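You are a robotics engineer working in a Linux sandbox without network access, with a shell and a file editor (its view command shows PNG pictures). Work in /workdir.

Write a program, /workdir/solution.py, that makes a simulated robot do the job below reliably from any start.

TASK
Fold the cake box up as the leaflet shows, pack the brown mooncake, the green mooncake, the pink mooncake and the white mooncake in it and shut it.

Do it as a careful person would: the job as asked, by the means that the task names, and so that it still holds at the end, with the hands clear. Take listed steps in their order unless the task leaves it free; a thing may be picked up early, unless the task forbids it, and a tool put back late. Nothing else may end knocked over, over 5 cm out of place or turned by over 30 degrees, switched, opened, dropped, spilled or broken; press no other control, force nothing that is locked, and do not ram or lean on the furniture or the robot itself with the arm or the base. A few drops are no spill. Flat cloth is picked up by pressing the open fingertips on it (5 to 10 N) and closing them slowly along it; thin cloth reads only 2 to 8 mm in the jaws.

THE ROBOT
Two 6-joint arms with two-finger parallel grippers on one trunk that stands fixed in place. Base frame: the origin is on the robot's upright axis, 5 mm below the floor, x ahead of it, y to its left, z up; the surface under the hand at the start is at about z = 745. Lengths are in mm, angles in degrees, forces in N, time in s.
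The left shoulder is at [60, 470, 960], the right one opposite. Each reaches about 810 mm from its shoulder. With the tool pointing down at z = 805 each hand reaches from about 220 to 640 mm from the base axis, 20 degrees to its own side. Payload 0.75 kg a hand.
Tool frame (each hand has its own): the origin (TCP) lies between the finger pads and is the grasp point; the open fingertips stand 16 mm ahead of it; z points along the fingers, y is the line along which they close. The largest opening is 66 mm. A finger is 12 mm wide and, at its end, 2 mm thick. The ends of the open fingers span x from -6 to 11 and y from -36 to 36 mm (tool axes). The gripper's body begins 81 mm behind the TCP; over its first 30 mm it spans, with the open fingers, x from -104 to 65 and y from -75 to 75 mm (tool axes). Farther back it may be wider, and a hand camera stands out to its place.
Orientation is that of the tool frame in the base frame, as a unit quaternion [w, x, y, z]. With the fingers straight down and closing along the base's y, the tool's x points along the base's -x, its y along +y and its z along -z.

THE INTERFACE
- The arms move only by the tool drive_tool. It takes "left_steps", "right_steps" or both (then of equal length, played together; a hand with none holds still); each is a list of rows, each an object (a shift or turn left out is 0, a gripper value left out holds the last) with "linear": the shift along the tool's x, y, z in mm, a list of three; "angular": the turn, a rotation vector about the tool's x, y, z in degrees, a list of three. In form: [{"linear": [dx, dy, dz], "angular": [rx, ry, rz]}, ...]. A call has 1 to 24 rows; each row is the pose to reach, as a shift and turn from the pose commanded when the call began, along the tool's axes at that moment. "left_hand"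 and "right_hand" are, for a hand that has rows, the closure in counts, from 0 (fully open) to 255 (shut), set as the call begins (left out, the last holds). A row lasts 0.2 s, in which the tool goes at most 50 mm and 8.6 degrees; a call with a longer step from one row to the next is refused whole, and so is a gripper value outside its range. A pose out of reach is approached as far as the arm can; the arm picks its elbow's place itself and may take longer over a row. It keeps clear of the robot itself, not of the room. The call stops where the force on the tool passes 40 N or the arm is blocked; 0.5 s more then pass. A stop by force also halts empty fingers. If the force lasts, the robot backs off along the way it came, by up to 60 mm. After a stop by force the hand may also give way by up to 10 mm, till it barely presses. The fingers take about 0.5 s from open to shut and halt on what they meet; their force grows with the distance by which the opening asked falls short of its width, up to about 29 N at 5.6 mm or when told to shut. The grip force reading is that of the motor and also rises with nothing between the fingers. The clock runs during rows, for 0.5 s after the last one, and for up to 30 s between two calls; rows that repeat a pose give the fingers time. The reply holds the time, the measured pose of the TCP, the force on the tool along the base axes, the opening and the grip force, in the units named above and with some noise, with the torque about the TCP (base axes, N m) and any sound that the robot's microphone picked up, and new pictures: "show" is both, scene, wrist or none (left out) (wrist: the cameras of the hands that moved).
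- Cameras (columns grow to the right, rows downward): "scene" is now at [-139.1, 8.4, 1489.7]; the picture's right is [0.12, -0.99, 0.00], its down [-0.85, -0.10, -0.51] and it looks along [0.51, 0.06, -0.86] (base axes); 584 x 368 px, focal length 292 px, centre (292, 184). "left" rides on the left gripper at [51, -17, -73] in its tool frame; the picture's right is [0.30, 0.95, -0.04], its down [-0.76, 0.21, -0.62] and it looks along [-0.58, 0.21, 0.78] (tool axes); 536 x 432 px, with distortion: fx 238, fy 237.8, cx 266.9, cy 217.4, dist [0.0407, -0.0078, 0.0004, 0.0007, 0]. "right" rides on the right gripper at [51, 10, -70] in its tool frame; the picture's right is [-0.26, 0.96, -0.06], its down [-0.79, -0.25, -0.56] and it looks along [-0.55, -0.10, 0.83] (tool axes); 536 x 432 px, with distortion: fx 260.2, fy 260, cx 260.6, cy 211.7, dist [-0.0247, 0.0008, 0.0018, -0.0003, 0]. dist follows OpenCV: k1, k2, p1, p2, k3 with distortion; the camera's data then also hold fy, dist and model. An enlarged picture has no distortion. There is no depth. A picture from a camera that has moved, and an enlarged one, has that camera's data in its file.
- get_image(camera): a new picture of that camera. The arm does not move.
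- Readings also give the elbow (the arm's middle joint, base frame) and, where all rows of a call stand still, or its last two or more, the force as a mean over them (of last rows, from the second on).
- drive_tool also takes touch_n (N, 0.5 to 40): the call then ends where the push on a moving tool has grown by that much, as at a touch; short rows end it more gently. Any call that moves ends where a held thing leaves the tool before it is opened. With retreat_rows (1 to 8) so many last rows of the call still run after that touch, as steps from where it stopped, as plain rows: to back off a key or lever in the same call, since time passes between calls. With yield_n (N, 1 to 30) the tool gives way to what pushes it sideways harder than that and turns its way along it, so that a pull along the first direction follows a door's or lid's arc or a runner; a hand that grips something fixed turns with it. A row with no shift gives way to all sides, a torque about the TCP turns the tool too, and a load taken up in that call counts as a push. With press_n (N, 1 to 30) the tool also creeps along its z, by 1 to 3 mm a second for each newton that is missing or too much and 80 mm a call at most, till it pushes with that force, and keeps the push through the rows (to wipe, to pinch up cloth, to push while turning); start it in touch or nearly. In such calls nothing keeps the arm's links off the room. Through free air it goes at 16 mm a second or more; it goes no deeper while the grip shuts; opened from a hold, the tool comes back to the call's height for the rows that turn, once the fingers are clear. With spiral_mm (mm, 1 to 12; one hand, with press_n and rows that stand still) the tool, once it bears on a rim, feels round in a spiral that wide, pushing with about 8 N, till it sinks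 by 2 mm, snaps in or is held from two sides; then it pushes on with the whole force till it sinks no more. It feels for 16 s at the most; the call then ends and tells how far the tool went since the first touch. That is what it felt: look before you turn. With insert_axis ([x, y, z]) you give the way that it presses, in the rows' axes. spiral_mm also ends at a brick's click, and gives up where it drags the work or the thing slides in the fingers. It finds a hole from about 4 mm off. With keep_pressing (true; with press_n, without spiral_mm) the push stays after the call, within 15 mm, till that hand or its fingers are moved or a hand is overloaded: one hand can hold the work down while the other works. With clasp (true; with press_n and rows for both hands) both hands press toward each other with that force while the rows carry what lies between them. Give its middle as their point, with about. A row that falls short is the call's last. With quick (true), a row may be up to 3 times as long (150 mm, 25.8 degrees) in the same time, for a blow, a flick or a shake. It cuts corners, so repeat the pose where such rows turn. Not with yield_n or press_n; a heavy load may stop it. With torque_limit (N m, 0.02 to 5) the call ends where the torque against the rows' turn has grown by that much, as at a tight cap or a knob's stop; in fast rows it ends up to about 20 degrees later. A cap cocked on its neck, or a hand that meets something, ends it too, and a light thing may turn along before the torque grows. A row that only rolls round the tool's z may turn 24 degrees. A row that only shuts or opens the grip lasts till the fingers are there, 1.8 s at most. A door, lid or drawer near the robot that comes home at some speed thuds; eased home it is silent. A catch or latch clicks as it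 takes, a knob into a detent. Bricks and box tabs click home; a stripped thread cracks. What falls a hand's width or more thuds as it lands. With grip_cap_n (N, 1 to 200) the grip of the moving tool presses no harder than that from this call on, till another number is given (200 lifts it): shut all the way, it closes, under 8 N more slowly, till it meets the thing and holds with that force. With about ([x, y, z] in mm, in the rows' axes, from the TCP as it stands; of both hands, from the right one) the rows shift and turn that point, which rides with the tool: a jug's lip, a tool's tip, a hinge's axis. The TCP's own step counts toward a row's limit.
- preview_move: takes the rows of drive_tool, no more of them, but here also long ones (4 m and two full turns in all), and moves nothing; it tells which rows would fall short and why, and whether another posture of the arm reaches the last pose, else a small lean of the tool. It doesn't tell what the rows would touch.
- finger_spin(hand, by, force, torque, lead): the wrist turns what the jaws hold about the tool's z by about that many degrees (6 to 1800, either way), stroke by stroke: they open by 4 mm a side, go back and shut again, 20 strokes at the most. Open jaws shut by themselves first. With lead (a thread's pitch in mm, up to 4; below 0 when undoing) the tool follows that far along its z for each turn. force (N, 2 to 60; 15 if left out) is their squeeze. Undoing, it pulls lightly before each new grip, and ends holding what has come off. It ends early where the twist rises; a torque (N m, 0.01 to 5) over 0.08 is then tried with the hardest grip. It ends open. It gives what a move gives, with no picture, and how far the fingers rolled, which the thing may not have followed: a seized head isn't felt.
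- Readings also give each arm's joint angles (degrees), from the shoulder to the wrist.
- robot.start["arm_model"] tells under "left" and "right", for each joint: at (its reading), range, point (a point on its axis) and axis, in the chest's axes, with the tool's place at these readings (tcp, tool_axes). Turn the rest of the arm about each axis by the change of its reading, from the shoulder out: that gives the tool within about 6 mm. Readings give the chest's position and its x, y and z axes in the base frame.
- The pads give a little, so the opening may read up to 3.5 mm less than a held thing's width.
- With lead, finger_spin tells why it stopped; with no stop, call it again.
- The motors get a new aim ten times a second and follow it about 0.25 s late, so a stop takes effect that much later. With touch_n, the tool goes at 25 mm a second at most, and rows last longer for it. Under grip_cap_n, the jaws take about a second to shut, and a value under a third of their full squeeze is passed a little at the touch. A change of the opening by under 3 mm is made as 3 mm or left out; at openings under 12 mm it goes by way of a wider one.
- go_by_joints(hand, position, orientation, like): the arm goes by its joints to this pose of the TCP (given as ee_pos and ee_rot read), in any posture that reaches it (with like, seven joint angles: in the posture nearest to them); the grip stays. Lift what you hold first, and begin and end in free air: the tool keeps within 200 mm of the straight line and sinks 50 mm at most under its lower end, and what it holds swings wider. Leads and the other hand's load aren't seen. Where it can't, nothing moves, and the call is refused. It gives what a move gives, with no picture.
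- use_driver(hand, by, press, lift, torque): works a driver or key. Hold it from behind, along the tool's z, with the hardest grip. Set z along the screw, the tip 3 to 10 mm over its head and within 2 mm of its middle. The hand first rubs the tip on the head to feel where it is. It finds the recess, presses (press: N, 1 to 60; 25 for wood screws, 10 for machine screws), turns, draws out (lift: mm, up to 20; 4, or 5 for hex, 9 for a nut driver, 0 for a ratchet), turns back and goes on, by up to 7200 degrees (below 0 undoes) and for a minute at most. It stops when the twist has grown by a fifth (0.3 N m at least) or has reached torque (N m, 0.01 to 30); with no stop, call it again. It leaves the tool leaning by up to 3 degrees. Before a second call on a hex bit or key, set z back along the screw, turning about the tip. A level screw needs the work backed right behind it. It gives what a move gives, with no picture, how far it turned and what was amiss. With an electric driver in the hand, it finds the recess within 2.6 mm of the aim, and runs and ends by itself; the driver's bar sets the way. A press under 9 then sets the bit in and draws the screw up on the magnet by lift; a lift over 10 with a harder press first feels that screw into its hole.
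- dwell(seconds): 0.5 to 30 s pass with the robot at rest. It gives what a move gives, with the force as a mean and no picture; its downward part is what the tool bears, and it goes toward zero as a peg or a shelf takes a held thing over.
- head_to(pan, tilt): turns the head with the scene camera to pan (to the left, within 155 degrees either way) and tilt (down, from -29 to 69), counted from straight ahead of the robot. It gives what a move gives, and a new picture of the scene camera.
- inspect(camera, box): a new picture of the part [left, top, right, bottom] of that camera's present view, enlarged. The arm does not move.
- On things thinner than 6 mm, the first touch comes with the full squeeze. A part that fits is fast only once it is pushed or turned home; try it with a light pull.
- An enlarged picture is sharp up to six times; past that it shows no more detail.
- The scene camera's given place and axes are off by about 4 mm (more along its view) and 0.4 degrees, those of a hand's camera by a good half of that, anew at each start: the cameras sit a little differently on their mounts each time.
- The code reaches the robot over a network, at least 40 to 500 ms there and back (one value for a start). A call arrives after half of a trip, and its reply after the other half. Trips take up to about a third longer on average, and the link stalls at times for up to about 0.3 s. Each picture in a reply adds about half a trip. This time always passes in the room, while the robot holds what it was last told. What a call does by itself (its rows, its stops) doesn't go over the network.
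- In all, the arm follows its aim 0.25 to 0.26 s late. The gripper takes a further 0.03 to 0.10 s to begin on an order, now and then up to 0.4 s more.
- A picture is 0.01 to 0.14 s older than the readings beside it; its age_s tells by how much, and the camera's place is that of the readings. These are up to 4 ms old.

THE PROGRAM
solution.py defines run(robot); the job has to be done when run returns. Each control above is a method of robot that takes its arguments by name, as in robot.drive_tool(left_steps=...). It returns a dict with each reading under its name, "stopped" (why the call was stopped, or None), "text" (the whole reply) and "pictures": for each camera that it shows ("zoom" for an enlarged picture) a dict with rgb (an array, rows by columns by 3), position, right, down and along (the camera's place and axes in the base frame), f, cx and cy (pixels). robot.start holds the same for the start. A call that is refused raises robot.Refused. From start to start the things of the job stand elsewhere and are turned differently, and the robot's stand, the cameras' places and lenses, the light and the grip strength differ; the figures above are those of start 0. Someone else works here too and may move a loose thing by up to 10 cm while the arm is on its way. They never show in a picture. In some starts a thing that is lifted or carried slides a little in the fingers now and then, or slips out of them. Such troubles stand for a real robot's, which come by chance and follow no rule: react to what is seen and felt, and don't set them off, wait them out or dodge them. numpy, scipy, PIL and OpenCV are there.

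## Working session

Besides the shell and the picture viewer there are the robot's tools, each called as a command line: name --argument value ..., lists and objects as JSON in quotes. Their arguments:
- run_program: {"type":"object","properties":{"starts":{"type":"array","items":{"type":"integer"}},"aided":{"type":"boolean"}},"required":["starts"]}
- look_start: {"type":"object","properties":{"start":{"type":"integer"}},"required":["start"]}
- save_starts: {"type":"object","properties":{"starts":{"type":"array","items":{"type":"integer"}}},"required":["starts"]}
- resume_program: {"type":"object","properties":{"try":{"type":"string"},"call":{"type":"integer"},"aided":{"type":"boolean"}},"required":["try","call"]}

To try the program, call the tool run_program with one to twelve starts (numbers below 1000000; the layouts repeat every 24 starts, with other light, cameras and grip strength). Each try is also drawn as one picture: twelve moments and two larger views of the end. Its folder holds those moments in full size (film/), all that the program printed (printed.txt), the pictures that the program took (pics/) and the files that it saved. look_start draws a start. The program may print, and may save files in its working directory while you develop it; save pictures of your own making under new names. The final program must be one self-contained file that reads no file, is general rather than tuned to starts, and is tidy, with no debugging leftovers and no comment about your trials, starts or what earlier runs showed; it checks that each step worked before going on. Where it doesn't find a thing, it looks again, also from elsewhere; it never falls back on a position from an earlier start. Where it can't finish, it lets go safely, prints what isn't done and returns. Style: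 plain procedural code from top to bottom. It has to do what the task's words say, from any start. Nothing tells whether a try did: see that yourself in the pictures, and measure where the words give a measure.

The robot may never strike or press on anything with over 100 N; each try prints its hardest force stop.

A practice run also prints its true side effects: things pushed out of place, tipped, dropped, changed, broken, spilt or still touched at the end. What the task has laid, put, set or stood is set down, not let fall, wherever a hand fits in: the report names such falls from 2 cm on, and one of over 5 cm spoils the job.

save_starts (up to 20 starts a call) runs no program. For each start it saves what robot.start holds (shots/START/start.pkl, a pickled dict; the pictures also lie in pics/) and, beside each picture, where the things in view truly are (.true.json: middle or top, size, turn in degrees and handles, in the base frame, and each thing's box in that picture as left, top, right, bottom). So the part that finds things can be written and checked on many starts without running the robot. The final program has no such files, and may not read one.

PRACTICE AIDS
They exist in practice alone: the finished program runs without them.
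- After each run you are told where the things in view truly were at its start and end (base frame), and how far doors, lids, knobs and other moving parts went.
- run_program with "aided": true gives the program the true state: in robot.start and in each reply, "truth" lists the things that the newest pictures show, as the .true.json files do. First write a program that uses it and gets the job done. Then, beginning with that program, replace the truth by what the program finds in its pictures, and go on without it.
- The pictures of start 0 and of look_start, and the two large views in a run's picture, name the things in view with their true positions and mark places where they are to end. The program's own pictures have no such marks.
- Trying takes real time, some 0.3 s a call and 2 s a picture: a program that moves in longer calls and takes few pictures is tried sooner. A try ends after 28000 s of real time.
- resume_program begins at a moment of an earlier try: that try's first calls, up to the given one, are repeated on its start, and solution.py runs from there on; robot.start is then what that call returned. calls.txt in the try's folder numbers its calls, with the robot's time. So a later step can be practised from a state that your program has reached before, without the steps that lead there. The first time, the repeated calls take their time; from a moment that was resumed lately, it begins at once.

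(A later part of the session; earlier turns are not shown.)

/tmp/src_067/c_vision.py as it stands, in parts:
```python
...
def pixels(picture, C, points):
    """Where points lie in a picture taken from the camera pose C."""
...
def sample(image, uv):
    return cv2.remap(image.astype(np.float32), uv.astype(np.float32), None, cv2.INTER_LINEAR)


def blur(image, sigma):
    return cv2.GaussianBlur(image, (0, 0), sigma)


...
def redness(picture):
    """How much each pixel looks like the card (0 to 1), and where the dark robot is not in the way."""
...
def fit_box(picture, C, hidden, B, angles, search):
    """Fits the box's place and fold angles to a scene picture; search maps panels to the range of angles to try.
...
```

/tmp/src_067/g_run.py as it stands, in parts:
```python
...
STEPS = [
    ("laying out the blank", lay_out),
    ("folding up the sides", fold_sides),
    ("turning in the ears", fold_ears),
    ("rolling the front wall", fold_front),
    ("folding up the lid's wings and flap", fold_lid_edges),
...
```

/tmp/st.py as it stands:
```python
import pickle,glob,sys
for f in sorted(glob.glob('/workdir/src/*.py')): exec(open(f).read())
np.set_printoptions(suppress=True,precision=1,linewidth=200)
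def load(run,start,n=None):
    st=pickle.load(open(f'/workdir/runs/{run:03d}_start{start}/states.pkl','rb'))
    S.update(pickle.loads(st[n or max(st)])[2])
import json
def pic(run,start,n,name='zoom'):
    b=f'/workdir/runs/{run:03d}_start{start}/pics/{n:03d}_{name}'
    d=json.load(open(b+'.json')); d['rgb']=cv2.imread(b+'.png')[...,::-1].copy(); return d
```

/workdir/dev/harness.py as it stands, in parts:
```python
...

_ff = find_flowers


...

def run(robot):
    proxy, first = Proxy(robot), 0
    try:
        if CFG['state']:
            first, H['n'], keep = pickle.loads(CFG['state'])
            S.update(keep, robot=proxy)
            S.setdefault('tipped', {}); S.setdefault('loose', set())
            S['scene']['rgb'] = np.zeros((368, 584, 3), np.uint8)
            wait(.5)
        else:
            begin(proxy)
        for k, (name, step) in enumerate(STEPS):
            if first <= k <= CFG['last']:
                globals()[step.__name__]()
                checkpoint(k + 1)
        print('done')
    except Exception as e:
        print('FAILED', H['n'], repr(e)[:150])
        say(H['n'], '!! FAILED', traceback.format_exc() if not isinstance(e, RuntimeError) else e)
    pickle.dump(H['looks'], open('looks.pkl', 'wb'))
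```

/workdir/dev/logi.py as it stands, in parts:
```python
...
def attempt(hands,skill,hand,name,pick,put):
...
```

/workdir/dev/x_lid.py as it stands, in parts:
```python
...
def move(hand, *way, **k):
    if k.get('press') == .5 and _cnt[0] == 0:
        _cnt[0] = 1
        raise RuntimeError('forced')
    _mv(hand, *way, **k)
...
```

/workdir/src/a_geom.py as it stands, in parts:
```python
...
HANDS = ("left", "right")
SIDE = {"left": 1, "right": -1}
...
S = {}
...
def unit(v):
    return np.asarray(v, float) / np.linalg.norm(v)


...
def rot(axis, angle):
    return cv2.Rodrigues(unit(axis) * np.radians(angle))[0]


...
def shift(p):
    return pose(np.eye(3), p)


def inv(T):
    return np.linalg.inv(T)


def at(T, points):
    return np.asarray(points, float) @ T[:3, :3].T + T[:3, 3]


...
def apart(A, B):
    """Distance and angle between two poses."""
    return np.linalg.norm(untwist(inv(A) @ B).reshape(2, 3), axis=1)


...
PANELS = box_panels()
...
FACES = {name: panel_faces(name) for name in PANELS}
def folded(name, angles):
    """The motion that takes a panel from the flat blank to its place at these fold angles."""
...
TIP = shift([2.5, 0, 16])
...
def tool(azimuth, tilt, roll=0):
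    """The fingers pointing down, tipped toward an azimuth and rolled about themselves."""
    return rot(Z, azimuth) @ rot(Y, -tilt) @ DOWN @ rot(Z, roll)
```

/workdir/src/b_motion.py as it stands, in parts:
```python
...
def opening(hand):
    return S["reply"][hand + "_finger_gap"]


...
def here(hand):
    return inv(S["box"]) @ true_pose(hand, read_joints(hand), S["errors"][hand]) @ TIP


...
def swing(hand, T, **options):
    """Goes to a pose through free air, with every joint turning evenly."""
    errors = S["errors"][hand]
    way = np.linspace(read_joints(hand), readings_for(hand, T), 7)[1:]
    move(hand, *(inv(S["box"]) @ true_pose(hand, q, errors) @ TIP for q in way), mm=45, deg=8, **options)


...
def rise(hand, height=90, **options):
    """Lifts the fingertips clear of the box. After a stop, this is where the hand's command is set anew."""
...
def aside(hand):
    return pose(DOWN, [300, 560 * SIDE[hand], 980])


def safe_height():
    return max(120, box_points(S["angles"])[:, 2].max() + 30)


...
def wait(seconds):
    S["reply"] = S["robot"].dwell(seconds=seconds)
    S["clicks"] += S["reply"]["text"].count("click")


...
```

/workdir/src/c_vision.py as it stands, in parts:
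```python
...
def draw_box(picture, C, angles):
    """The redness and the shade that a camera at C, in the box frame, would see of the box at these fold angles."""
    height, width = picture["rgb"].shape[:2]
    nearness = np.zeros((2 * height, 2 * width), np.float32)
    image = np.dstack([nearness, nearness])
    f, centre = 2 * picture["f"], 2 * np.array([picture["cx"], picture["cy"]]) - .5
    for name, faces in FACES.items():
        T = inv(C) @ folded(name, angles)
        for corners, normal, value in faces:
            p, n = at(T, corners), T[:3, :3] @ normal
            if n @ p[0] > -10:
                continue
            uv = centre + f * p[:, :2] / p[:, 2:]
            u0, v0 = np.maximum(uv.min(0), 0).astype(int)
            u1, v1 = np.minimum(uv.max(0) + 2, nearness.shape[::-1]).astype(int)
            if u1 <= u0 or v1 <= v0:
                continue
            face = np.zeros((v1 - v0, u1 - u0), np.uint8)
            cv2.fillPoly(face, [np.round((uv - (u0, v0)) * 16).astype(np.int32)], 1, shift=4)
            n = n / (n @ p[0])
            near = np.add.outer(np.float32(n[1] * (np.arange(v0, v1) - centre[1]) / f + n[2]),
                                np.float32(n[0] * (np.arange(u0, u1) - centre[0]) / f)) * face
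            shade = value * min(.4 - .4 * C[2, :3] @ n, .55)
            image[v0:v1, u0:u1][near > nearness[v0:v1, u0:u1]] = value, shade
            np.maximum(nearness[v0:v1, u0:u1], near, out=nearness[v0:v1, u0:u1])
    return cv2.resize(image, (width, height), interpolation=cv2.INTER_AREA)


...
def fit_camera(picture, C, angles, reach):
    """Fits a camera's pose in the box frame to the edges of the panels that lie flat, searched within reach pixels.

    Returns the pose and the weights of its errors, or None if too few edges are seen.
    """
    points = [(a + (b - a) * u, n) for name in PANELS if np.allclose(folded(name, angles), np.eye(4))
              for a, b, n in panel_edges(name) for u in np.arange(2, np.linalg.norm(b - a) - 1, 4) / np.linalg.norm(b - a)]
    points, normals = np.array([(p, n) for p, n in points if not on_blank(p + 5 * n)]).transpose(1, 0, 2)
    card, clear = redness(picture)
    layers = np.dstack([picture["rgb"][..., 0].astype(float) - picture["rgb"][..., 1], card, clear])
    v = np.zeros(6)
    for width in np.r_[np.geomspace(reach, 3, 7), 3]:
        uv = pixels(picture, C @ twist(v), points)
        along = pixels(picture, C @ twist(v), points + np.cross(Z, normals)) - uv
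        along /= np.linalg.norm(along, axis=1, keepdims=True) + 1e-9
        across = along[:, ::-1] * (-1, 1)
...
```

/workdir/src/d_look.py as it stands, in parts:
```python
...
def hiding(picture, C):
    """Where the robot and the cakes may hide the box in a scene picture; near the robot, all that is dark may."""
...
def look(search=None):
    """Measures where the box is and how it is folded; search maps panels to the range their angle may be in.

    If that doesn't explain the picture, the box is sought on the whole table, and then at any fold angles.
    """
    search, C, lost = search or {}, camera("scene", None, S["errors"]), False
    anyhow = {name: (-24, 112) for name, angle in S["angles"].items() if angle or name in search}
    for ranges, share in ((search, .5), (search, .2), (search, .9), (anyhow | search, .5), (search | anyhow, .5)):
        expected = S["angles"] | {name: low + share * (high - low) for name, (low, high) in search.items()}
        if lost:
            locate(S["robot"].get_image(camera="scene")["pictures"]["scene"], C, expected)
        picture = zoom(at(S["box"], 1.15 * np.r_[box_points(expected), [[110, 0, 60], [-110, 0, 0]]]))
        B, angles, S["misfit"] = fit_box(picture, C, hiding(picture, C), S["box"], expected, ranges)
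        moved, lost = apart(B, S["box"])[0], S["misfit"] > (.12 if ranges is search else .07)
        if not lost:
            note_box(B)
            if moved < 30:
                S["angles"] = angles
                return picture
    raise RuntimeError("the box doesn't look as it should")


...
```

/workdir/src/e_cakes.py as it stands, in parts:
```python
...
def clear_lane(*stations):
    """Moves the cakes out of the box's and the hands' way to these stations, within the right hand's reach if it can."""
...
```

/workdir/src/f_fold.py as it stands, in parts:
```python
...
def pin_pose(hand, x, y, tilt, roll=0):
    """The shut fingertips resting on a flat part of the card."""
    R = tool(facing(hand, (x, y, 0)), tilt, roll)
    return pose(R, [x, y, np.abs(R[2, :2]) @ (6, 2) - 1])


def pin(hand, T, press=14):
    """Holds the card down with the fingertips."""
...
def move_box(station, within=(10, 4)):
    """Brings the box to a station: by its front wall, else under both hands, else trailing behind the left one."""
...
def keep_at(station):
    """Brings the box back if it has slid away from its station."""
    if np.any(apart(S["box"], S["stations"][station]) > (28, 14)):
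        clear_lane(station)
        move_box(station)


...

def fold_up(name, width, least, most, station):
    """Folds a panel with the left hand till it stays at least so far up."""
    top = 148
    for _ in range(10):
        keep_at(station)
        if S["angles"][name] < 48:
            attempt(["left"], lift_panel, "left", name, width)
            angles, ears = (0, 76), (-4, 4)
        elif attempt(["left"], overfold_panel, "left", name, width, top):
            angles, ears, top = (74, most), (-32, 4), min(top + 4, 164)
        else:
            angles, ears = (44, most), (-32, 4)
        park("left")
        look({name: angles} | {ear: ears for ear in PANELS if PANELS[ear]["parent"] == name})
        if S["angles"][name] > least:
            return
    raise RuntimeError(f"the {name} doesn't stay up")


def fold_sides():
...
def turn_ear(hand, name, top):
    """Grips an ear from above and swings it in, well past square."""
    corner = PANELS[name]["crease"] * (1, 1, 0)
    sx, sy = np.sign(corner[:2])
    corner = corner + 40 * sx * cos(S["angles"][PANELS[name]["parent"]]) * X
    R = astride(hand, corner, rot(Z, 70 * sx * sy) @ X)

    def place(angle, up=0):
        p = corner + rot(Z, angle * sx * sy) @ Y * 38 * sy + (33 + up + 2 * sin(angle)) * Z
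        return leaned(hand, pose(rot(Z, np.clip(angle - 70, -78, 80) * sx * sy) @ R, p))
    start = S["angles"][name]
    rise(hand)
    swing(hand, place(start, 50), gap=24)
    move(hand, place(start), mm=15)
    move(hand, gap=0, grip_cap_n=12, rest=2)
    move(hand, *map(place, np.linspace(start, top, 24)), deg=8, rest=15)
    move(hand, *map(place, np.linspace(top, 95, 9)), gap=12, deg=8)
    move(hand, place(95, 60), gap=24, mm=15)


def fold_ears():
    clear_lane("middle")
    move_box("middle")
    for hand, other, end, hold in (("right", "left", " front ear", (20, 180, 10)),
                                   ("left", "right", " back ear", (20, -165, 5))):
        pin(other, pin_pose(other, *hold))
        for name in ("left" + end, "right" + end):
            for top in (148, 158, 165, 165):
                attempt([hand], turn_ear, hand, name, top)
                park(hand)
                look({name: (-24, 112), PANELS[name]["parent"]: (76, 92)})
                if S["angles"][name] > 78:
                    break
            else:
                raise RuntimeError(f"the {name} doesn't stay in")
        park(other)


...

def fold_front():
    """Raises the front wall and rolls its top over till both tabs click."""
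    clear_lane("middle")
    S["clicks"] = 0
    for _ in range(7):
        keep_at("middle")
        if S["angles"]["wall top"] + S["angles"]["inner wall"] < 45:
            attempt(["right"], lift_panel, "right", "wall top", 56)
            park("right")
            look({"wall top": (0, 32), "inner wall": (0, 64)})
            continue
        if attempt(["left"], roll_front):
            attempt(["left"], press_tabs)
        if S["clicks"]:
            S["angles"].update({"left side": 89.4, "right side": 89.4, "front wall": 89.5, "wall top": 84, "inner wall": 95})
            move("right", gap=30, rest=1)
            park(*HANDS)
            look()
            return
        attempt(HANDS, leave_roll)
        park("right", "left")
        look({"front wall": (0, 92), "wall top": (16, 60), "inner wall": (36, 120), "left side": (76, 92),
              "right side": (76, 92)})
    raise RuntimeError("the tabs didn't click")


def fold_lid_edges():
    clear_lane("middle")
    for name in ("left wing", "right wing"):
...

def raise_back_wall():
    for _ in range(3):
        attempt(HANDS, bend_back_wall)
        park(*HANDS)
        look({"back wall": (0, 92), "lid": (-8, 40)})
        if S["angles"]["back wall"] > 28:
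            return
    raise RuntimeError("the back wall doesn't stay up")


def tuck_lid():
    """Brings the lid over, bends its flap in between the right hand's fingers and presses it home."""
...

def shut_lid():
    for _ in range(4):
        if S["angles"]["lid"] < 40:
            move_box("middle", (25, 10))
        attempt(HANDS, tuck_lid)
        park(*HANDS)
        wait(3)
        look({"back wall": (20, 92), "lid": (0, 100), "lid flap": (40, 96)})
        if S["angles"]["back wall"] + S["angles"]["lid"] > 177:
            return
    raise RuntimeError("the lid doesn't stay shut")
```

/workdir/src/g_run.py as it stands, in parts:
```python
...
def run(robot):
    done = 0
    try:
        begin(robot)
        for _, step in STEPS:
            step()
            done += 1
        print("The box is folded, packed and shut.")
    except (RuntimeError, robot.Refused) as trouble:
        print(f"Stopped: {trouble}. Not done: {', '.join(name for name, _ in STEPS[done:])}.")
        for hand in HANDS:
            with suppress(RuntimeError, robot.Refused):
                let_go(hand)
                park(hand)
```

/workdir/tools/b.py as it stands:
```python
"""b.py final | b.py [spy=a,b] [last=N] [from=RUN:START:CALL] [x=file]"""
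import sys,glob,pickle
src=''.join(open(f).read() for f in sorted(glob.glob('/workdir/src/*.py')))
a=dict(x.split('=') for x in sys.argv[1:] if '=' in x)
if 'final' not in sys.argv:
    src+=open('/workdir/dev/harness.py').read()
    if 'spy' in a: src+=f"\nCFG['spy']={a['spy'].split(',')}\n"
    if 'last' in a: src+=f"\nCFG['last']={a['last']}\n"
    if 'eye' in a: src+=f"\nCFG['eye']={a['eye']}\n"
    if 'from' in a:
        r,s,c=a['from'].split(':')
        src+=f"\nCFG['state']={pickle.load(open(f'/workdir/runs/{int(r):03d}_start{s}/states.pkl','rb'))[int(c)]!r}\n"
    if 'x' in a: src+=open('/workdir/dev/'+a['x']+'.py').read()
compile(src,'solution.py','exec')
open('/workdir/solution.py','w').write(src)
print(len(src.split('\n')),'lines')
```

View /tmp/a.png

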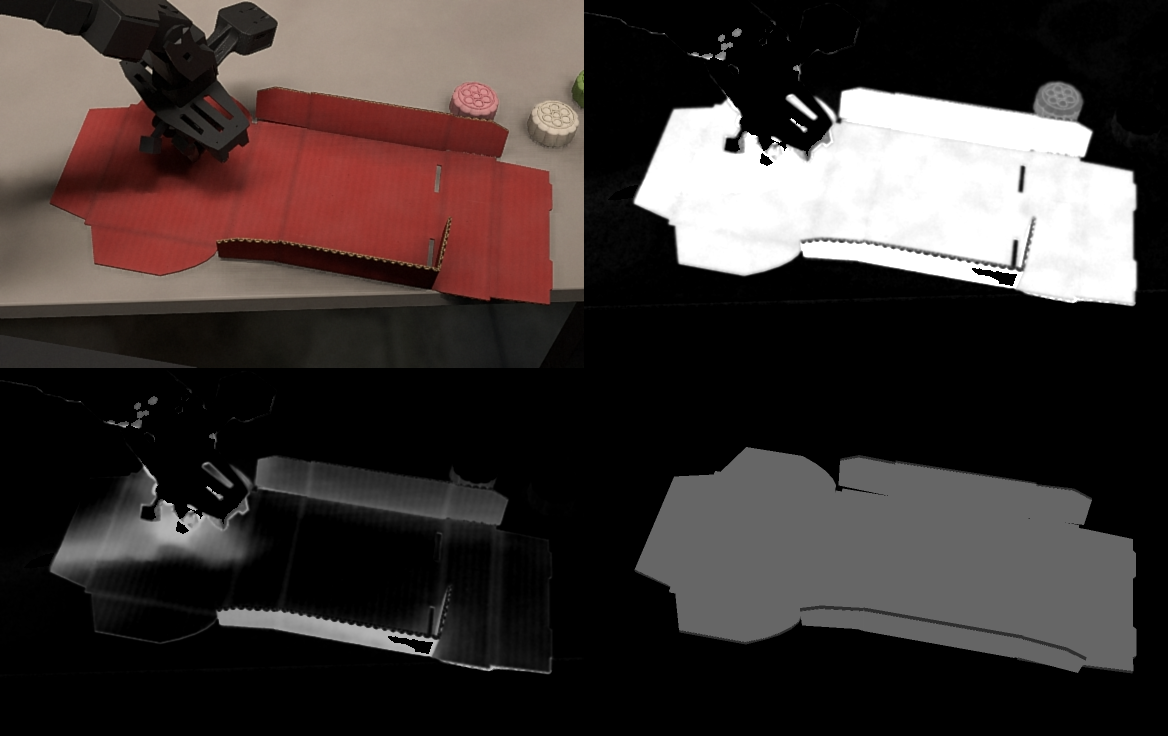

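```bash
cd /workdir && python3 - <<'E'
import sys,pickle;sys.path.insert(0,'tools');from ed import *
sub('''            n = n / (n @ p[0])
''','''            shade = value * min(.4 - .4 * C[2, :3] @ n, .55)
            n = n / (n @ p[0])
''')
sub('''            shade = value * min(.4 - .4 * C[2, :3] @ n, .55)
            image[''','''            image[''')
E
cat > dev/evl0.py <<'E'
import pickle,glob,collections,os,numpy as np
R=[]
for d in sorted(glob.glob('/workdir/runs/06[4-9]*')):
    try: Ls=pickle.load(open(d+'/looks.pkl','rb'))
    except Exception: continue
    for L in Ls:
        for k in L['search'] or ():
            t=L['truth'].get(k)
            if t and t['n']>=L['n']-2: R.append((os.path.basename(d),L['n'],k,L['angles'][k],t['now'],0,k==list(L['search'])[0]))
by=collections.defaultdict(list)
for r in R: by[r[2],r[6]].append(r[3]-r[4])
for k,v in sorted(by.items()): v=np.array(v); print(k,len(v),f'mean {v.mean():.1f} med {np.median(v):.1f} p90 {np.percentile(abs(v),90):.1f} max {abs(v).max():.1f}')
E
python3 dev/evl0.py; (J=2 OMP_NUM_THREADS=1 python3 dev/evl.py '' > /tmp/evl1.txt 2>&1 &) ; sleep 560; cat /tmp/evl1.txt
```

```text
('back wall', True) 47 mean -2.3 med -2.7 p90 6.6 max 12.3
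('front wall', True) 17 mean 2.5 med 1.3 p90 31.7 max 49.8
('inner wall', False) 63 mean 4.9 med 6.1 p90 18.2 max 54.2
('left back ear', False) 69 mean -0.4 med -0.1 p90 1.6 max 13.8
('left back ear', True) 28 mean -0.5 med -0.5 p90 1.5 max 1.8
('left front ear', False) 69 mean -0.2 med 0.0 p90 0.8 max 30.4
('left front ear', True) 32 mean -12.0 med -0.1 p90 80.0 max 99.0
('left side', False) 63 mean 0.6 med -0.1 p90 0.8 max 15.6
('left side', True) 69 mean -0.4 med 0.6 p90 1.5 max 54.4
('left wing', True) 70 mean 0.7 med 0.4 p90 1.6 max 9.6
('lid', False) 54 mean 2.2 med 1.4 p90 6.2 max 11.9
('lid flap', False) 23 mean 0.3 med 0.7 p90 1.9 max 11.1
('lid flap', True) 33 mean -0.3 med 0.0 p90 1.7 max 2.9
('right back ear', False) 81 mean -0.9 med -1.0 p90 2.2 max 5.3
('right back ear', True) 28 mean 0.2 med 0.2 p90 0.6 max 0.7
('right front ear', False) 81 mean -0.7 med -0.4 p90 2.0 max 5.4
('right front ear', True) 28 mean -0.2 med -0.2 p90 0.6 max 1.0
('right side', False) 59 mean 1.4 med 1.4 p90 2.2 max 2.8
('right side', True) 81 mean 0.1 med 1.2 p90 3.4 max 34.5
('right wing', True) 88 mean 0.5 med 1.4 p90 3.0 max 5.3
('wall top', False) 18 mean 1.4 med 0.1 p90 18.9 max 44.6
('wall top', True) 42 mean -5.9 med -5.7 p90 16.5 max 17.7
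```

```bash
sleep 45; cat /tmp/evl1.txt; pgrep -f evl.py | wc -l
```

```text
3
```

```bash
cd /workdir && python3 - <<'E'
import sys,pickle;sys.path.insert(0,'tools');from ed import *
fn('park','''
def go_aside(hand):
    if apart(here("left"), here("right"))[0] < 250:
        T = shift(max(65 - here(hand)[2, 3], 0) * Z) @ here(hand)
        move(hand, T, shift([0, 170 * SIDE[hand], max(safe_height() - T[2, 3], 0)]) @ T)
    rise(hand, safe_height())
    T = inv(S["box"]) @ aside(hand) @ TIP
    if apart(here(hand), T)[0] > 40:
        swing(hand, T)


def park(*hands):
    """Takes the hands out of the scene camera's view, first away from each other."""
    for hand in hands:
        if not attempt([hand], go_aside, hand):
            go_aside(hand)
''')
sub('''    move(hand, gap=0, grip_cap_n=12, rest=2)
    move(hand, *map(place, np.linspace(start, top, 24)), deg=8, rest=15)
''','''    move(hand, gap=0, grip_cap_n=12, rest=2)
    if opening(hand) < 1:
        raise RuntimeError("the jaws missed the ear")
    move(hand, *map(place, np.linspace(start, top, 24)), deg=8, rest=15)
    if opening(hand) < 1:
        raise RuntimeError("the ear slid out of the jaws")
''')
sub('''                attempt([hand], turn_ear, hand, name, top)
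                park(hand)
                look({name: (-24, 112), PANELS''','''                turned = attempt([hand], turn_ear, hand, name, top)
                park(hand)
                look({name: (68 if turned else -24, 112), PANELS''')
E
sleep 420; cat /tmp/evl1.txt; pgrep -f evl.py | wc -l
```

```text
('back wall', True) 47 mean -1.5 med -0.4 p90 6.7 max 9.3
('front wall', True) 17 mean 4.6 med 0.8 p90 28.8 max 42.7
('inner wall', False) 63 mean -0.6 med 1.0 p90 17.2 max 77.7
('left back ear', False) 69 mean -0.3 med -0.0 p90 1.6 max 4.0
('left back ear', True) 28 mean 0.9 med 0.9 p90 1.8 max 2.5
('left front ear', False) 69 mean 0.1 med -0.0 p90 0.8 max 1.9
('left front ear', True) 32 mean 0.8 med 0.8 p90 1.1 max 1.3
('left side', False) 63 mean -0.3 med -0.4 p90 0.9 max 2.2
('left side', True) 69 mean -0.1 med -0.1 p90 1.3 max 4.1
('left wing', True) 70 mean -0.1 med -0.2 p90 0.9 max 2.8
('lid', False) 54 mean 1.3 med 0.7 p90 5.5 max 9.7
('lid flap', False) 23 mean 1.7 med 1.1 p90 7.6 max 10.7
('lid flap', True) 33 mean -0.6 med -0.6 p90 1.5 max 2.7
('right back ear', False) 81 mean 0.4 med 0.0 p90 3.5 max 9.4
('right back ear', True) 28 mean 0.4 med 0.4 p90 0.7 max 1.0
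('right front ear', False) 81 mean -1.1 med -0.2 p90 4.3 max 8.7
('right front ear', True) 28 mean 0.0 med 0.0 p90 0.4 max 0.5
('right side', False) 59 mean 0.4 med 0.5 p90 1.2 max 1.7
('right side', True) 81 mean -11.5 med -0.6 p90 37.0 max 50.8
('right wing', True) 88 mean -1.2 med -0.6 p90 2.2 max 22.0
('wall top', False) 18 mean -10.2 med -11.0 p90 30.6 max 38.8
('wall top', True) 42 mean -3.0 med -4.2 p90 15.3 max 17.9
064_start8 341 right side 16 (67) m0.01
069_start48 254 right side 19 (68) m0.01
067_start47 267 right side 18 (65) m0.01
067_start56 286 right side 18 (64) m0.01
065_start14 274 right side 20 (63) m0.01
065_start14 587 front wall 80 (37) m0.08
064_start3 292 right side 20 (61) m0.07
064_start11 319 right side 21 (61) m0.01
0
```

```bash
cd /workdir && cat > /tmp/t.py <<'E'
exec(open('/tmp/st.py').read())
import collections
R=collections.defaultdict(list)
for d in sorted(glob.glob('/workdir/runs/06[4-9]*')):
    try: Ls=pickle.load(open(d+'/looks.pkl','rb'))
    except Exception: continue
    for L in Ls:
        if not L['search']: continue
        k=list(L['search'])[0]
        k={'wall top':'inner wall','back wall':'lid'}.get(k,k)
        if 'ear' in k or k=='front wall': continue
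        A=L['angles']|{n:t['now'] for n,t in L['truth'].items() if n in L['angles'] and t['n']>=L['n']-2}
        p=L['pic']
        card=redness(p)[0];card = np.minimum(card / np.median(np.r_[card[card > .5], 1]), 1)
        red = blur(p["rgb"][..., 0].astype(np.float32), .7)
        shade = .8 * card * np.clip(1 - red / np.percentile(np.r_[red[card > .7], 255], 75), 0, 1)
        C=inv(L['box'])@L['C'];T=folded(k,A);c=at(T,FACES[k][-1][0]);m=c.mean(0)
        n=T[:3,2]*np.sign(T[:3,2]@(C[:3,3]-m))
        if n@unit(C[:3,3]-m)<.25: continue
        uv=pixels(p,C,m+.3*(c-m))
        R[k,int(np.degrees(np.arccos(n[2]))//10*10)].append(np.median(sample(shade,uv[None])))
for k,v in sorted(R.items()): print(k,len(v),*(f'{x:.2f}' for x in np.percentile(v,[0,25,50,75,100])))
E
python3 /tmp/t.py
```

```text
('inner wall', 10) 4 0.00 0.00 0.01 0.03 0.03
('inner wall', 30) 5 0.04 0.07 0.09 0.10 0.13
('inner wall', 40) 5 0.07 0.08 0.10 0.12 0.21
('inner wall', 50) 4 0.11 0.13 0.14 0.17 0.24
('inner wall', 60) 22 0.10 0.13 0.16 0.19 0.30
('inner wall', 70) 2 0.09 0.12 0.16 0.20 0.23
('left side', 10) 2 0.04 0.04 0.05 0.06 0.07
('left side', 40) 1 0.22 0.22 0.22 0.22 0.22
('left side', 90) 31 0.40 0.46 0.48 0.51 0.58
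('left side', 100) 4 0.48 0.48 0.52 0.55 0.56
('left wing', 0) 5 0.00 0.00 0.03 0.04 0.04
('left wing', 10) 8 0.01 0.02 0.04 0.06 0.11
('left wing', 20) 1 0.00 0.00 0.00 0.00 0.00
('left wing', 80) 4 0.36 0.37 0.37 0.37 0.38
('left wing', 90) 26 0.38 0.40 0.43 0.44 0.49
('lid', 0) 23 0.00 0.00 0.01 0.02 0.03
('lid', 10) 23 0.00 0.00 0.00 0.00 0.06
('lid', 20) 22 0.02 0.05 0.07 0.08 0.10
('lid', 40) 17 0.00 0.00 0.00 0.00 0.01
('lid', 50) 6 0.00 0.00 0.00 0.00 0.05
('lid', 60) 1 0.01 0.01 0.01 0.01 0.01
('lid flap', 0) 5 0.00 0.00 0.00 0.00 0.01
('lid flap', 10) 2 0.00 0.00 0.01 0.01 0.01
('lid flap', 40) 2 0.02 0.03 0.04 0.05 0.06
('lid flap', 50) 19 0.05 0.12 0.15 0.16 0.18
('lid flap', 60) 5 0.14 0.16 0.16 0.18 0.20
('right side', 0) 12 0.00 0.00 0.00 0.00 0.02
('right side', 10) 5 0.00 0.00 0.00 0.00 0.00
('right side', 20) 1 0.00 0.00 0.00 0.00 0.00
('right side', 30) 2 0.00 0.00 0.00 0.00 0.00
('right side', 40) 2 0.00 0.02 0.03 0.05 0.07
('right side', 50) 13 0.00 0.00 0.01 0.03 0.10
('right side', 60) 17 0.00 0.04 0.05 0.07 0.11
('right side', 70) 1 0.16 0.16 0.16 0.16 0.16
('right side', 80) 28 0.15 0.17 0.19 0.20 0.25
('right wing', 0) 31 0.00 0.00 0.00 0.00 0.05
('right wing', 10) 1 0.00 0.00 0.00 0.00 0.00
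('right wing', 20) 1 0.00 0.00 0.00 0.00 0.00
('right wing', 40) 1 0.00 0.00 0.00 0.00 0.00
('right wing', 50) 14 0.00 0.01 0.03 0.04 0.06
('right wing', 60) 11 0.03 0.06 0.08 0.11 0.15
('right wing', 80) 26 0.19 0.23 0.24 0.27 0.30
('right wing', 90) 3 0.27 0.27 0.27 0.28 0.28
```

```bash
cd /workdir && grep -n "shade = " src/c_vision.py && python3 - <<'E'
import sys;sys.path.insert(0,'tools');from ed import *
sub('min(.4 - .4 * C[2, :3] @ n, .55)','min(.36 * (1 - C[2, :3] @ n) ** 3, .55)')
E
grep -n "def go_aside\|jaws missed\|68 if turned" src/*.py; J=2 OMP_NUM_THREADS=1 python3 dev/evl.py '' > /tmp/evl2.txt 2>&1; cat /tmp/evl2.txt
```

```text
64:            shade = value * min(.4 - .4 * C[2, :3] @ n, .55)
81:    shade = .8 * card * np.clip(1 - red / np.percentile(np.r_[red[card > .7], 255], 75), 0, 1)
src/b_motion.py:182:def go_aside(hand):
src/f_fold.py:216:        raise RuntimeError("the jaws missed the ear")
src/f_fold.py:234:                look({name: (68 if turned else -24, 112), PANELS[name]["parent"]: (76, 92)})
Still running in the background as job /tmp/bash_jobs.1000/eb3a7a339f90 (pid 13314).
```

```bash
cat /tmp/evl2.txt
```

```text
('back wall', True) 47 mean -1.8 med -0.0 p90 6.8 max 10.6
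('front wall', True) 17 mean 3.8 med 0.8 p90 32.2 max 42.7
('inner wall', False) 63 mean 2.6 med 2.7 p90 24.7 max 86.1
('left back ear', False) 69 mean -0.4 med -0.2 p90 1.6 max 3.8
('left back ear', True) 28 mean 0.9 med 0.8 p90 1.5 max 2.5
('left front ear', False) 69 mean 0.0 med -0.1 p90 0.8 max 2.2
('left front ear', True) 32 mean 0.8 med 0.8 p90 1.2 max 1.4
('left side', False) 63 mean -0.4 med -0.4 p90 0.9 max 1.6
('left side', True) 69 mean -0.1 med -0.1 p90 1.3 max 3.9
('left wing', True) 70 mean -0.1 med -0.2 p90 1.0 max 2.1
('lid', False) 54 mean 1.5 med 1.3 p90 6.0 max 10.6
('lid flap', False) 23 mean 2.5 med 1.2 p90 6.8 max 8.6
('lid flap', True) 33 mean -0.4 med -0.5 p90 1.3 max 2.2
('right back ear', False) 81 mean -0.3 med -0.1 p90 1.7 max 3.8
('right back ear', True) 28 mean 0.3 med 0.2 p90 0.6 max 1.0
('right front ear', False) 81 mean -0.6 med -0.3 p90 1.4 max 8.2
('right front ear', True) 28 mean -0.1 med -0.1 p90 0.5 max 1.0
('right side', False) 59 mean 1.2 med 1.2 p90 2.0 max 2.6
('right side', True) 81 mean 0.4 med 0.5 p90 2.2 max 12.9
('right wing', True) 88 mean 0.4 med 0.7 p90 2.0 max 3.0
('wall top', False) 18 mean 0.4 med -1.9 p90 23.1 max 36.4
('wall top', True) 42 mean -7.4 med -4.3 p90 20.1 max 23.9
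065_start14 587 front wall 80 (37) m0.08
065_start14 507 front wall 47 (88) m0.13
065_start14 558 front wall 76 (49) m0.09
065_start14 537 front wall 77 (51) m0.09
069_start30 437 wall top 4 (28) m0.01
069_start48 415 wall top 7 (30) m0.01
065_start17 421 wall top 2 (24) m0.01
064_start7 431 wall top 2 (24) m0.01
```

```bash
cd /workdir && cat >> dev/evl.py <<'E'
for a,b in (('back wall','lid'),('wall top','inner wall')):
    D=collections.defaultdict(dict)
    for r in R: D[r[:2]][r[2]]=r[3:5]
    print(a,*(f'{e:.0f}({t:.0f})' for t,e in sorted((v[a][1]+v[b][1],v[a][0]+v[b][0]) for v in D.values() if a in v and b in v)))
E
J=2 OMP_NUM_THREADS=1 python3 dev/evl.py 'back wall' | tail -10; J=2 OMP_NUM_THREADS=1 python3 dev/evl.py 'wall top' | tail -1
```

```text
069_start37 638 back wall 30 (40) m0.02
064_start3 725 back wall 31 (40) m0.01
065_start17 723 back wall 32 (40) m0.01
069_start69 690 back wall 30 (37) m0.01
065_start18 674 back wall 33 (40) m0.01
069_start37 654 back wall 36 (43) m0.02
069_start38 654 back wall 33 (40) m0.01
067_start47 677 back wall 33 (39) m0.01
back wall 42(40) 42(40) 42(40) 42(40) 43(40) 44(42) 45(43) 44(43) 133(129) 150(150) 151(151) 152(151) 152(151) 152(152) 152(152) 151(152) 150(152) 152(152) 152(152) 152(152) 152(152) 153(152) 153(152) 153(153) 152(153) 152(153) 153(153) 153(153) 154(153) 153(154) 155(154) 160(165)
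wall top
wall top 13(16) 14(16) 15(17) 15(18) 31(34) 32(34) 32(35) 34(35) 40(40) 41(43) 43(44) 44(45) 44(46) 46(47) 52(51) 56(57) 56(57) 58(59) 60(61) 61(62) 62(63) 63(63) 64(63) 63(63) 64(63) 65(65) 65(65) 65(65) 65(65) 65(65) 66(65) 65(66) 67(66) 67(67) 67(67) 67(67) 69(67) 69(68) 68(68) 70(70) 72(71) 76(75)
```

```bash
cd /workdir && python3 - <<'E'
import sys;sys.path.insert(0,'tools');from ed import *
sub('if S["angles"]["back wall"] > 28:','if S["angles"]["back wall"] + S["angles"]["lid"] > 32:')
E
cat > /tmp/t.py <<'E'
exec(open('/tmp/st.py').read())
for d in sorted(glob.glob('/workdir/runs/06[4-9]*')):
    try: Ls=pickle.load(open(d+'/looks.pkl','rb'))
    except Exception: continue
    for L in Ls:
        if not L['search'] or L['search'].get('back wall',(0,))[0]!=20: continue
        p=L['pic'];h=np.unpackbits(L['hidden'])[:p['rgb'][...,0].size].reshape(p['rgb'].shape[:2])>0
        ex=L['before'][1]|{n:(a+b)/2 for n,(a,b) in L['search'].items()}
        B,a,m=fit_box(p,L['C'],h,L['before'][0],ex,L['search'])
        print(d[-11:],L['n'],*(f"{a[k]:.1f}/{L['angles'][k]:.1f}/{L['truth'][k]['now']:.1f}" for k in L['search']),f"sum {a['back wall']+a['lid']:.1f} m{m:.2f}")
E
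python3 /tmp/t.py
```

```text
/064_start0 888 87.9/88.7/87.6 95.6/91.3/93.6 70.8/67.3/86.2 sum 183.4 m0.01
064_start10 795 87.4/88.3/87.6 96.8/94.2/93.4 62.8/65.3/86.4 sum 184.2 m0.01
064_start11 837 88.2/89.1/87.6 95.4/94.2/93.4 61.3/62.7/86.3 sum 183.6 m0.02
064_start19 756 87.7/88.3/87.7 96.6/97.8/93.6 62.6/61.7/86.2 sum 184.3 m0.01
/064_start3 832 88.3/89.6/88.0 96.8/93.1/93.2 61.3/64.1/86.7 sum 185.1 m0.02
/064_start5 826 88.4/89.6/88.2 95.9/93.5/93.0 62.3/63.3/86.8 sum 184.3 m0.01
/064_start7 864 88.0/89.2/88.1 96.0/96.4/93.3 97.4/80.9/86.6 sum 184.0 m0.01
065_start16 772 89.3/91.1/90.0 92.1/94.3/91.1 72.4/64.1/89.1 sum 181.4 m0.03
065_start17 830 89.4/89.9/89.1 92.3/90.8/92.2 66.1/68.2/87.8 sum 181.7 m0.02
065_start18 767 87.6/88.7/87.6 95.6/96.3/93.6 96.1/62.6/86.2 sum 183.2 m0.02
067_start36 814 88.3/89.7/88.3 95.6/95.3/93.0 102.9/62.4/86.9 sum 183.9 m0.01
067_start39 856 90.0/91.2/88.8 94.5/91.0/92.4 76.1/67.1/87.6 sum 184.4 m0.03
067_start44 778 88.0/89.1/87.7 96.2/94.4/93.5 69.2/63.8/86.3 sum 184.2 m0.02
067_start47 767 88.7/89.1/87.7 94.8/92.6/93.3 64.0/66.8/86.5 sum 183.5 m0.02
068_start47 788 86.8/87.8/86.3 79.8/79.0/79.6 110.3/99.5/92.8 sum 166.6 m0.03
068_start47 820 88.4/89.3/87.6 95.9/94.9/93.3 63.5/65.1/86.2 sum 184.3 m0.02
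069_start30 799 88.1/89.4/87.8 96.5/91.7/93.2 66.2/68.2/86.6 sum 184.5 m0.02
069_start37 744 89.3/90.5/89.1 95.3/94.6/92.0 71.3/80.9/88.0 sum 184.7 m0.01
069_start38 762 88.8/90.2/88.6 96.1/92.3/92.6 87.2/92.3/87.4 sum 184.9 m0.03
069_start48 754 87.9/88.4/88.1 94.7/94.1/93.2 63.5/64.3/86.7 sum 182.6 m0.01
069_start50 771 87.8/88.4/87.7 96.7/91.7/93.4 59.5/66.1/86.4 sum 184.5 m0.01
069_start69 780 88.2/90.0/88.0 94.7/95.4/93.0 107.0/58.5/86.8 sum 182.9 m0.02
069_start80 827 87.3/89.5/87.7 94.4/93.1/92.9 67.9/63.1/86.9 sum 181.8 m0.02
```

```bash
cd /workdir && cat runs/0[5-7]*/report.txt | grep -o "[a-z_]*:[0-9]* .*heard.*" | sed -E 's/:[0-9]+ .*heard/ heard/' | sort | uniq -c | sort -rn | head -20; cat runs/06[4-9]*/report.txt | grep "!!" | grep -v heard | sed -E 's/^[0-9]+ //; s/:[0-9]+//; s/row [0-9]+//' | cut -c1-110 | sort | uniq -c | sort -rn | head -40
```

```text
     24 roll_front heard: click, click
     18 press_tabs heard: click, click
    114 !! lift_panel stopped in  (left hand): the held thing left the tool; the commanded pose is now the measured on
     39 !! roll_front stopped in  (right hand): the held thing left the tool; the commanded pose is now the measured o
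     16 !! press_tabs stopped in  (right hand): the held thing left the tool; the commanded pose is now the measured o
      8 !! carry stopped in  (right hand): the held thing left the tool; the commanded pose is now the measured one
      7 !! attempt failed carry stopped in  (right hand): the held thing left the tool; the commanded pose 
      4 !! attempt failed roll_front the inner wall didn't come down
      3 !! FAILED a mooncake stays out of reach
      2 !! roll_front stopped (right hand): the held thing left the tool; the commanded pose is now the measured one
      2 !! let_go  left hand out of reach, approached as far as the arm can:  (row 1: the arm would meet the other arm
      1 !! roll_front stopped in  (right hand): the force on the tool passed its limit at 40 N (the readings are from 
      1 !! roll_front  left hand out of reach, approached as far as the arm can:  (row 6: the arm would meet the other
      1 !! pin stopped in  (right hand): the held thing left the tool; the commanded pose is now the measured one
      1 !! park stopped in  (right hand): the held thing left the tool; the commanded pose is now the measured one
      1 !! park stopped in  (left hand): the force on the tool passed its limit at 40 N (the readings are from after t
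      1 !! look failed 0.36134535  box 28,-60,-1 y17 t0
      1 !! lift_panel stopped in  (left hand): the force on the tool passed its limit at 46 N (the readings are from a
      1 !! leave_roll  right hand out of reach, approached as far as the arm can:  (row 1: the arm can't take that pos
      1 !! land stopped in  (left hand): the force on the tool passed its limit at 40 N (the readings are from after t
      1 !! carry stopped in  (left hand): the held thing left the tool; the commanded pose is now the measured one
      1 !! attempt failed tuck_lid forced
      1 !! attempt failed roll_front stopped in  (right hand): the force on the tool passed its limit at 40 N (
      1 !! attempt failed roll_front a pose was out of reach
      1 !! attempt failed press_tabs forced
      1 !! attempt failed lift_panel stopped in  (left hand): the force on the tool passed its limit at 46 N (th
      1 !! attempt failed lift_panel stopped in  (left hand): the force on the tool passed its limit at 40 N (th
      1 !! attempt failed leave_roll a pose was out of reach
      1 !! attempt failed carry stopped in  (right hand): the held thing left the tool; the commanded pose
      1 !! attempt failed carry stopped in  (left hand): the held thing left the tool; the commanded pose i
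      1 !! FAILED there is no way to move the white mooncake
      1 !! FAILED there is no way to move the pink mooncake
      1 !! FAILED the tabs didn't click
      1 !! FAILED the left front ear doesn't stay in
      1 !! FAILED the box doesn't look as it should
      1 !! FAILED stopped in  (left hand): the force on the tool passed its limit at 40 N (the readings are from after
```

```bash
cd /workdir && python3 - <<'E'
import sys;sys.path.insert(0,'tools');from ed import *
fn('fold_up','''
def fold_up(name, width, least, most, station):
    """Folds a panel with the left hand till it stays at least so far up."""
    top = 148
    for _ in range(10):
        if S["angles"][name] > least:
            return
        keep_at(station)
        if S["angles"][name] < 48:
            attempt(["left"], lift_panel, "left", name, width)
            angles, ears = (0, 76), (-4, 4)
        elif attempt(["left"], overfold_panel, "left", name, width, top):
            angles, ears, top = (74, most), (-32, 4), min(top + 4, 164)
        else:
            angles, ears = (44, most), (-32, 4)
        park("left")
        look({name: angles} | {ear: ears for ear in PANELS if PANELS[ear]["parent"] == name})
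    raise RuntimeError(f"the {name} doesn't stay up")
''')
fn('fold_ears','''
def fold_ear(hand, name):
    """Turns an ear in till it stays there."""
    top = 148
    for _ in range(5):
        if S["angles"][name] > 78:
            return
        if attempt([hand], turn_ear, hand, name, top):
            angles, top = (68, 112), min(top + 9, 165)
        else:
            angles = (-24, 112)
        park(hand)
        look({name: angles, PANELS[name]["parent"]: (76, 92)})
    raise RuntimeError(f"the {name} doesn't stay in")


def fold_ears():
    """Turns in each pair of ears with the nearer hand, while the other holds the blank down."""
    clear_lane("middle")
    move_box("middle")
    for hand, other, end, hold in (("right", "left", " front ear", (20, 180, 10)),
                                   ("left", "right", " back ear", (20, -165, 5))):
        pin(other, pin_pose(other, *hold))
        fold_ear(hand, "left" + end)
        fold_ear(hand, "right" + end)
        park(other)
''')
fn('fold_front','''
def fold_front():
    """Raises the front wall and rolls its top over till both tabs click."""
    clear_lane("middle")
    for _ in range(7):
        if S["clicks"]:
            return
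        keep_at("middle")
        if S["angles"]["wall top"] + S["angles"]["inner wall"] < 45:
            attempt(["right"], lift_panel, "right", "wall top", 56)
            park("right")
            look({"wall top": (0, 32), "inner wall": (0, 64)})
            continue
        if attempt(["left"], roll_front):
            attempt(["left"], press_tabs)
        if S["clicks"]:
            S["angles"].update({"left side": 89.4, "right side": 89.4, "front wall": 89.5, "wall top": 84,
                                "inner wall": 95})
            move("right", gap=30, rest=1)
            park(*HANDS)
            look()
        else:
            attempt(HANDS, leave_roll)
            park("right", "left")
            look({"front wall": (0, 92), "wall top": (16, 60), "inner wall": (36, 120), "left side": (76, 92),
                  "right side": (76, 92)})
    raise RuntimeError("the tabs didn't click")
''')
sub('''        for _, step in STEPS:
            step()
            done += 1
''','''        for _, step in STEPS:
            perform(step)
            done += 1
''')
sub('''def run(robot):
    done = 0''','''def perform(step):
    """Runs a step; after a mishap, it looks at the box anew and goes on from what is there, once."""
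    if not attempt(HANDS, step):
        park(*HANDS)
        look()
        step()


def run(robot):
    done = 0''')
sub("globals()[step.__name__]()","perform(globals()[step.__name__])")
sub('''        B, angles, S["misfit"] = fit_box(picture, C, hiding(picture, C), S["box"], expected, ranges)
        moved, lost = apart(B, S["box"])[0], S["misfit"] > (.12 if ranges is search else .07)
''','''        B, angles, unexplained = fit_box(picture, C, hiding(picture, C), S["box"], expected, ranges)
        moved, lost = apart(B, S["box"])[0], unexplained > (.12 if ranges is search else .07)
''')
sub('''_ff = find_flowers
''','''_ff, _fb = find_flowers, fit_box


def fit_box(*a):
    r = _fb(*a)
    S['misfit'] = r[2]
    return r
''')
E
python3 tools/b.py final; awk 'length>120{print FILENAME":"FNR": "$0}' src/*.py
```

```text
1726 lines
src/c_vision.py:122:               for a, b, n in panel_edges(name) for u in np.arange(2, np.linalg.norm(b - a) - 1, 4) / np.linalg.norm(b - a)]
src/d_look.py:123:         R = rot([*chance.normal(size=2), 0], chance.uniform(0, 35)) @ tool(-50 * SIDE[hand], 10, chance.uniform(-160, 160))
src/d_look.py:174:     return all(sum(view[0] == name for view in views) >= least for name, least in (("left", 6), ("right", 6), ("scene", 1)))
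src/e_cakes.py:96:     """Rates how badly a cake lies at a point: out of the right hand's reach, too far off for packing, or in the lane."""
src/e_cakes.py:171:     """Moves the cakes out of the box's and the hands' way to these stations, within the right hand's reach if it can."""
src/f_fold.py:110:     """Poses with one fingertip on the card inside a crease and the other beyond it, the hand rolled about the crease."""
src/f_fold.py:258:     """Raises the front wall with the right hand's outer finger, and draws the inner wall over the ears with the other."""
```

```bash
cd /workdir && python3 - <<'E'
import sys;sys.path.insert(0,'tools');from ed import *
fn('raise_back_wall','''
def raise_back_wall():
    """Bends the back wall upright; with the lid's weight on it, it springs back about half way."""
    for _ in range(4):
        if S["angles"]["back wall"] + S["angles"]["lid"] > 32:
            return
        attempt(HANDS, bend_back_wall)
        park(*HANDS)
        look({"back wall": (0, 92), "lid": (-8, 40)})
    raise RuntimeError("the back wall doesn't stay up")
''')
fn('shut_lid','''
def shut_lid():
    """Tucks the lid in till it lies flat with the hands away."""
    for _ in range(5):
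        if S["angles"]["back wall"] + S["angles"]["lid"] > 177:
            return
        if S["angles"]["lid"] < 40:
            move_box("middle", (25, 10))
        attempt(HANDS, tuck_lid)
        park(*HANDS)
        wait(3)
        look({"back wall": (20, 92), "lid": (0, 100), "lid flap": (40, 96)})
    raise RuntimeError("the lid doesn't stay shut")
''')
sub('''    points = [(a + (b - a) * u, n) for name in PANELS if np.allclose(folded(name, angles), np.eye(4))
              for a, b, n in panel_edges(name) for u in np.arange(2, np.linalg.norm(b - a) - 1, 4) / np.linalg.norm(b - a)]
''','''    points = [(a + unit(b - a) * u, n) for name in PANELS if np.allclose(folded(name, angles), np.eye(4))
              for a, b, n in panel_edges(name) for u in np.arange(2, np.linalg.norm(b - a) - 1, 4)]
''')
sub('''        R = rot([*chance.normal(size=2), 0], chance.uniform(0, 35)) @ tool(-50 * SIDE[hand], 10, chance.uniform(-160, 160))
''','''        lean = rot([*chance.normal(size=2), 0], chance.uniform(0, 35))
        R = lean @ tool(-50 * SIDE[hand], 10, chance.uniform(-160, 160))
''')
sub('''    return all(sum(view[0] == name for view in views) >= least for name, least in (("left", 6), ("right", 6), ("scene", 1)))
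''','''    cameras = [view[0] for view in views]
    return "scene" in cameras and all(cameras.count(hand) >= 6 for hand in HANDS)
''')
sub("Rates how badly a cake lies at a point: out of the right hand's reach, too far off for packing, or in the lane.","Rates how badly a cake lies at a point: out of the right hand's reach, too far for packing, or in the lane.")
sub("Moves the cakes out of the box's and the hands' way to these stations, within the right hand's reach if it can.","Moves the cakes out of the box's and the hands' way to these stations, if it can into the right hand's reach.")
sub("Poses with one fingertip on the card inside a crease and the other beyond it, the hand rolled about the crease.","Poses with one fingertip on the card inside a crease and the other beyond it, rolled about the crease.")
sub("Raises the front wall with the right hand's outer finger, and draws the inner wall over the ears with the other.","Raises the front wall with the right hand's outer finger; the other draws the inner wall over the ears.")
E
awk 'length>120{print FILENAME":"FNR": "$0}' src/*.py; python3 tools/b.py; cat tools/sum.py
```

```text
1917 lines
import sys,glob,re,pickle,collections
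run=int(sys.argv[1])
for d in sorted(glob.glob(f'/workdir/runs/{run:03d}_start*'),key=lambda s:int(s.split('start')[1])):
    L=open(d+'/report.txt').read().split('\n')
    looks=pickle.load(open(d+'/looks.pkl','rb'))
    T=looks[-1]['truth']
    c=collections.Counter(''.join(w[0] for w in list(l['search'])[0].split()).upper() for l in looks if l['search'])
    print(d.split('start')[1],' '.join(f"{a}{T[k]['now']:.1f}" for a,k in (('BW','back wall'),('LID','lid'),('FL','lid flap'),('LW','left wing'),('RW','right wing')) if k in T),'est %.1f'%(looks[-1]['angles']['lid']+looks[-1]['angles']['back wall']),' '.join(f'{k}{v}' for k,v in c.items()), 'S',sum(' S ' in l for l in L),'maxm',max(re.findall(r' m(0\.\d+)','\n'.join(L))))
    for l in L:
        if ('!!' in l and 'click' not in l and not ('left the tool' in l and 'carry' not in l)) or 'TILT' in l or ' K ' in l: print('    ',l[:150])
```

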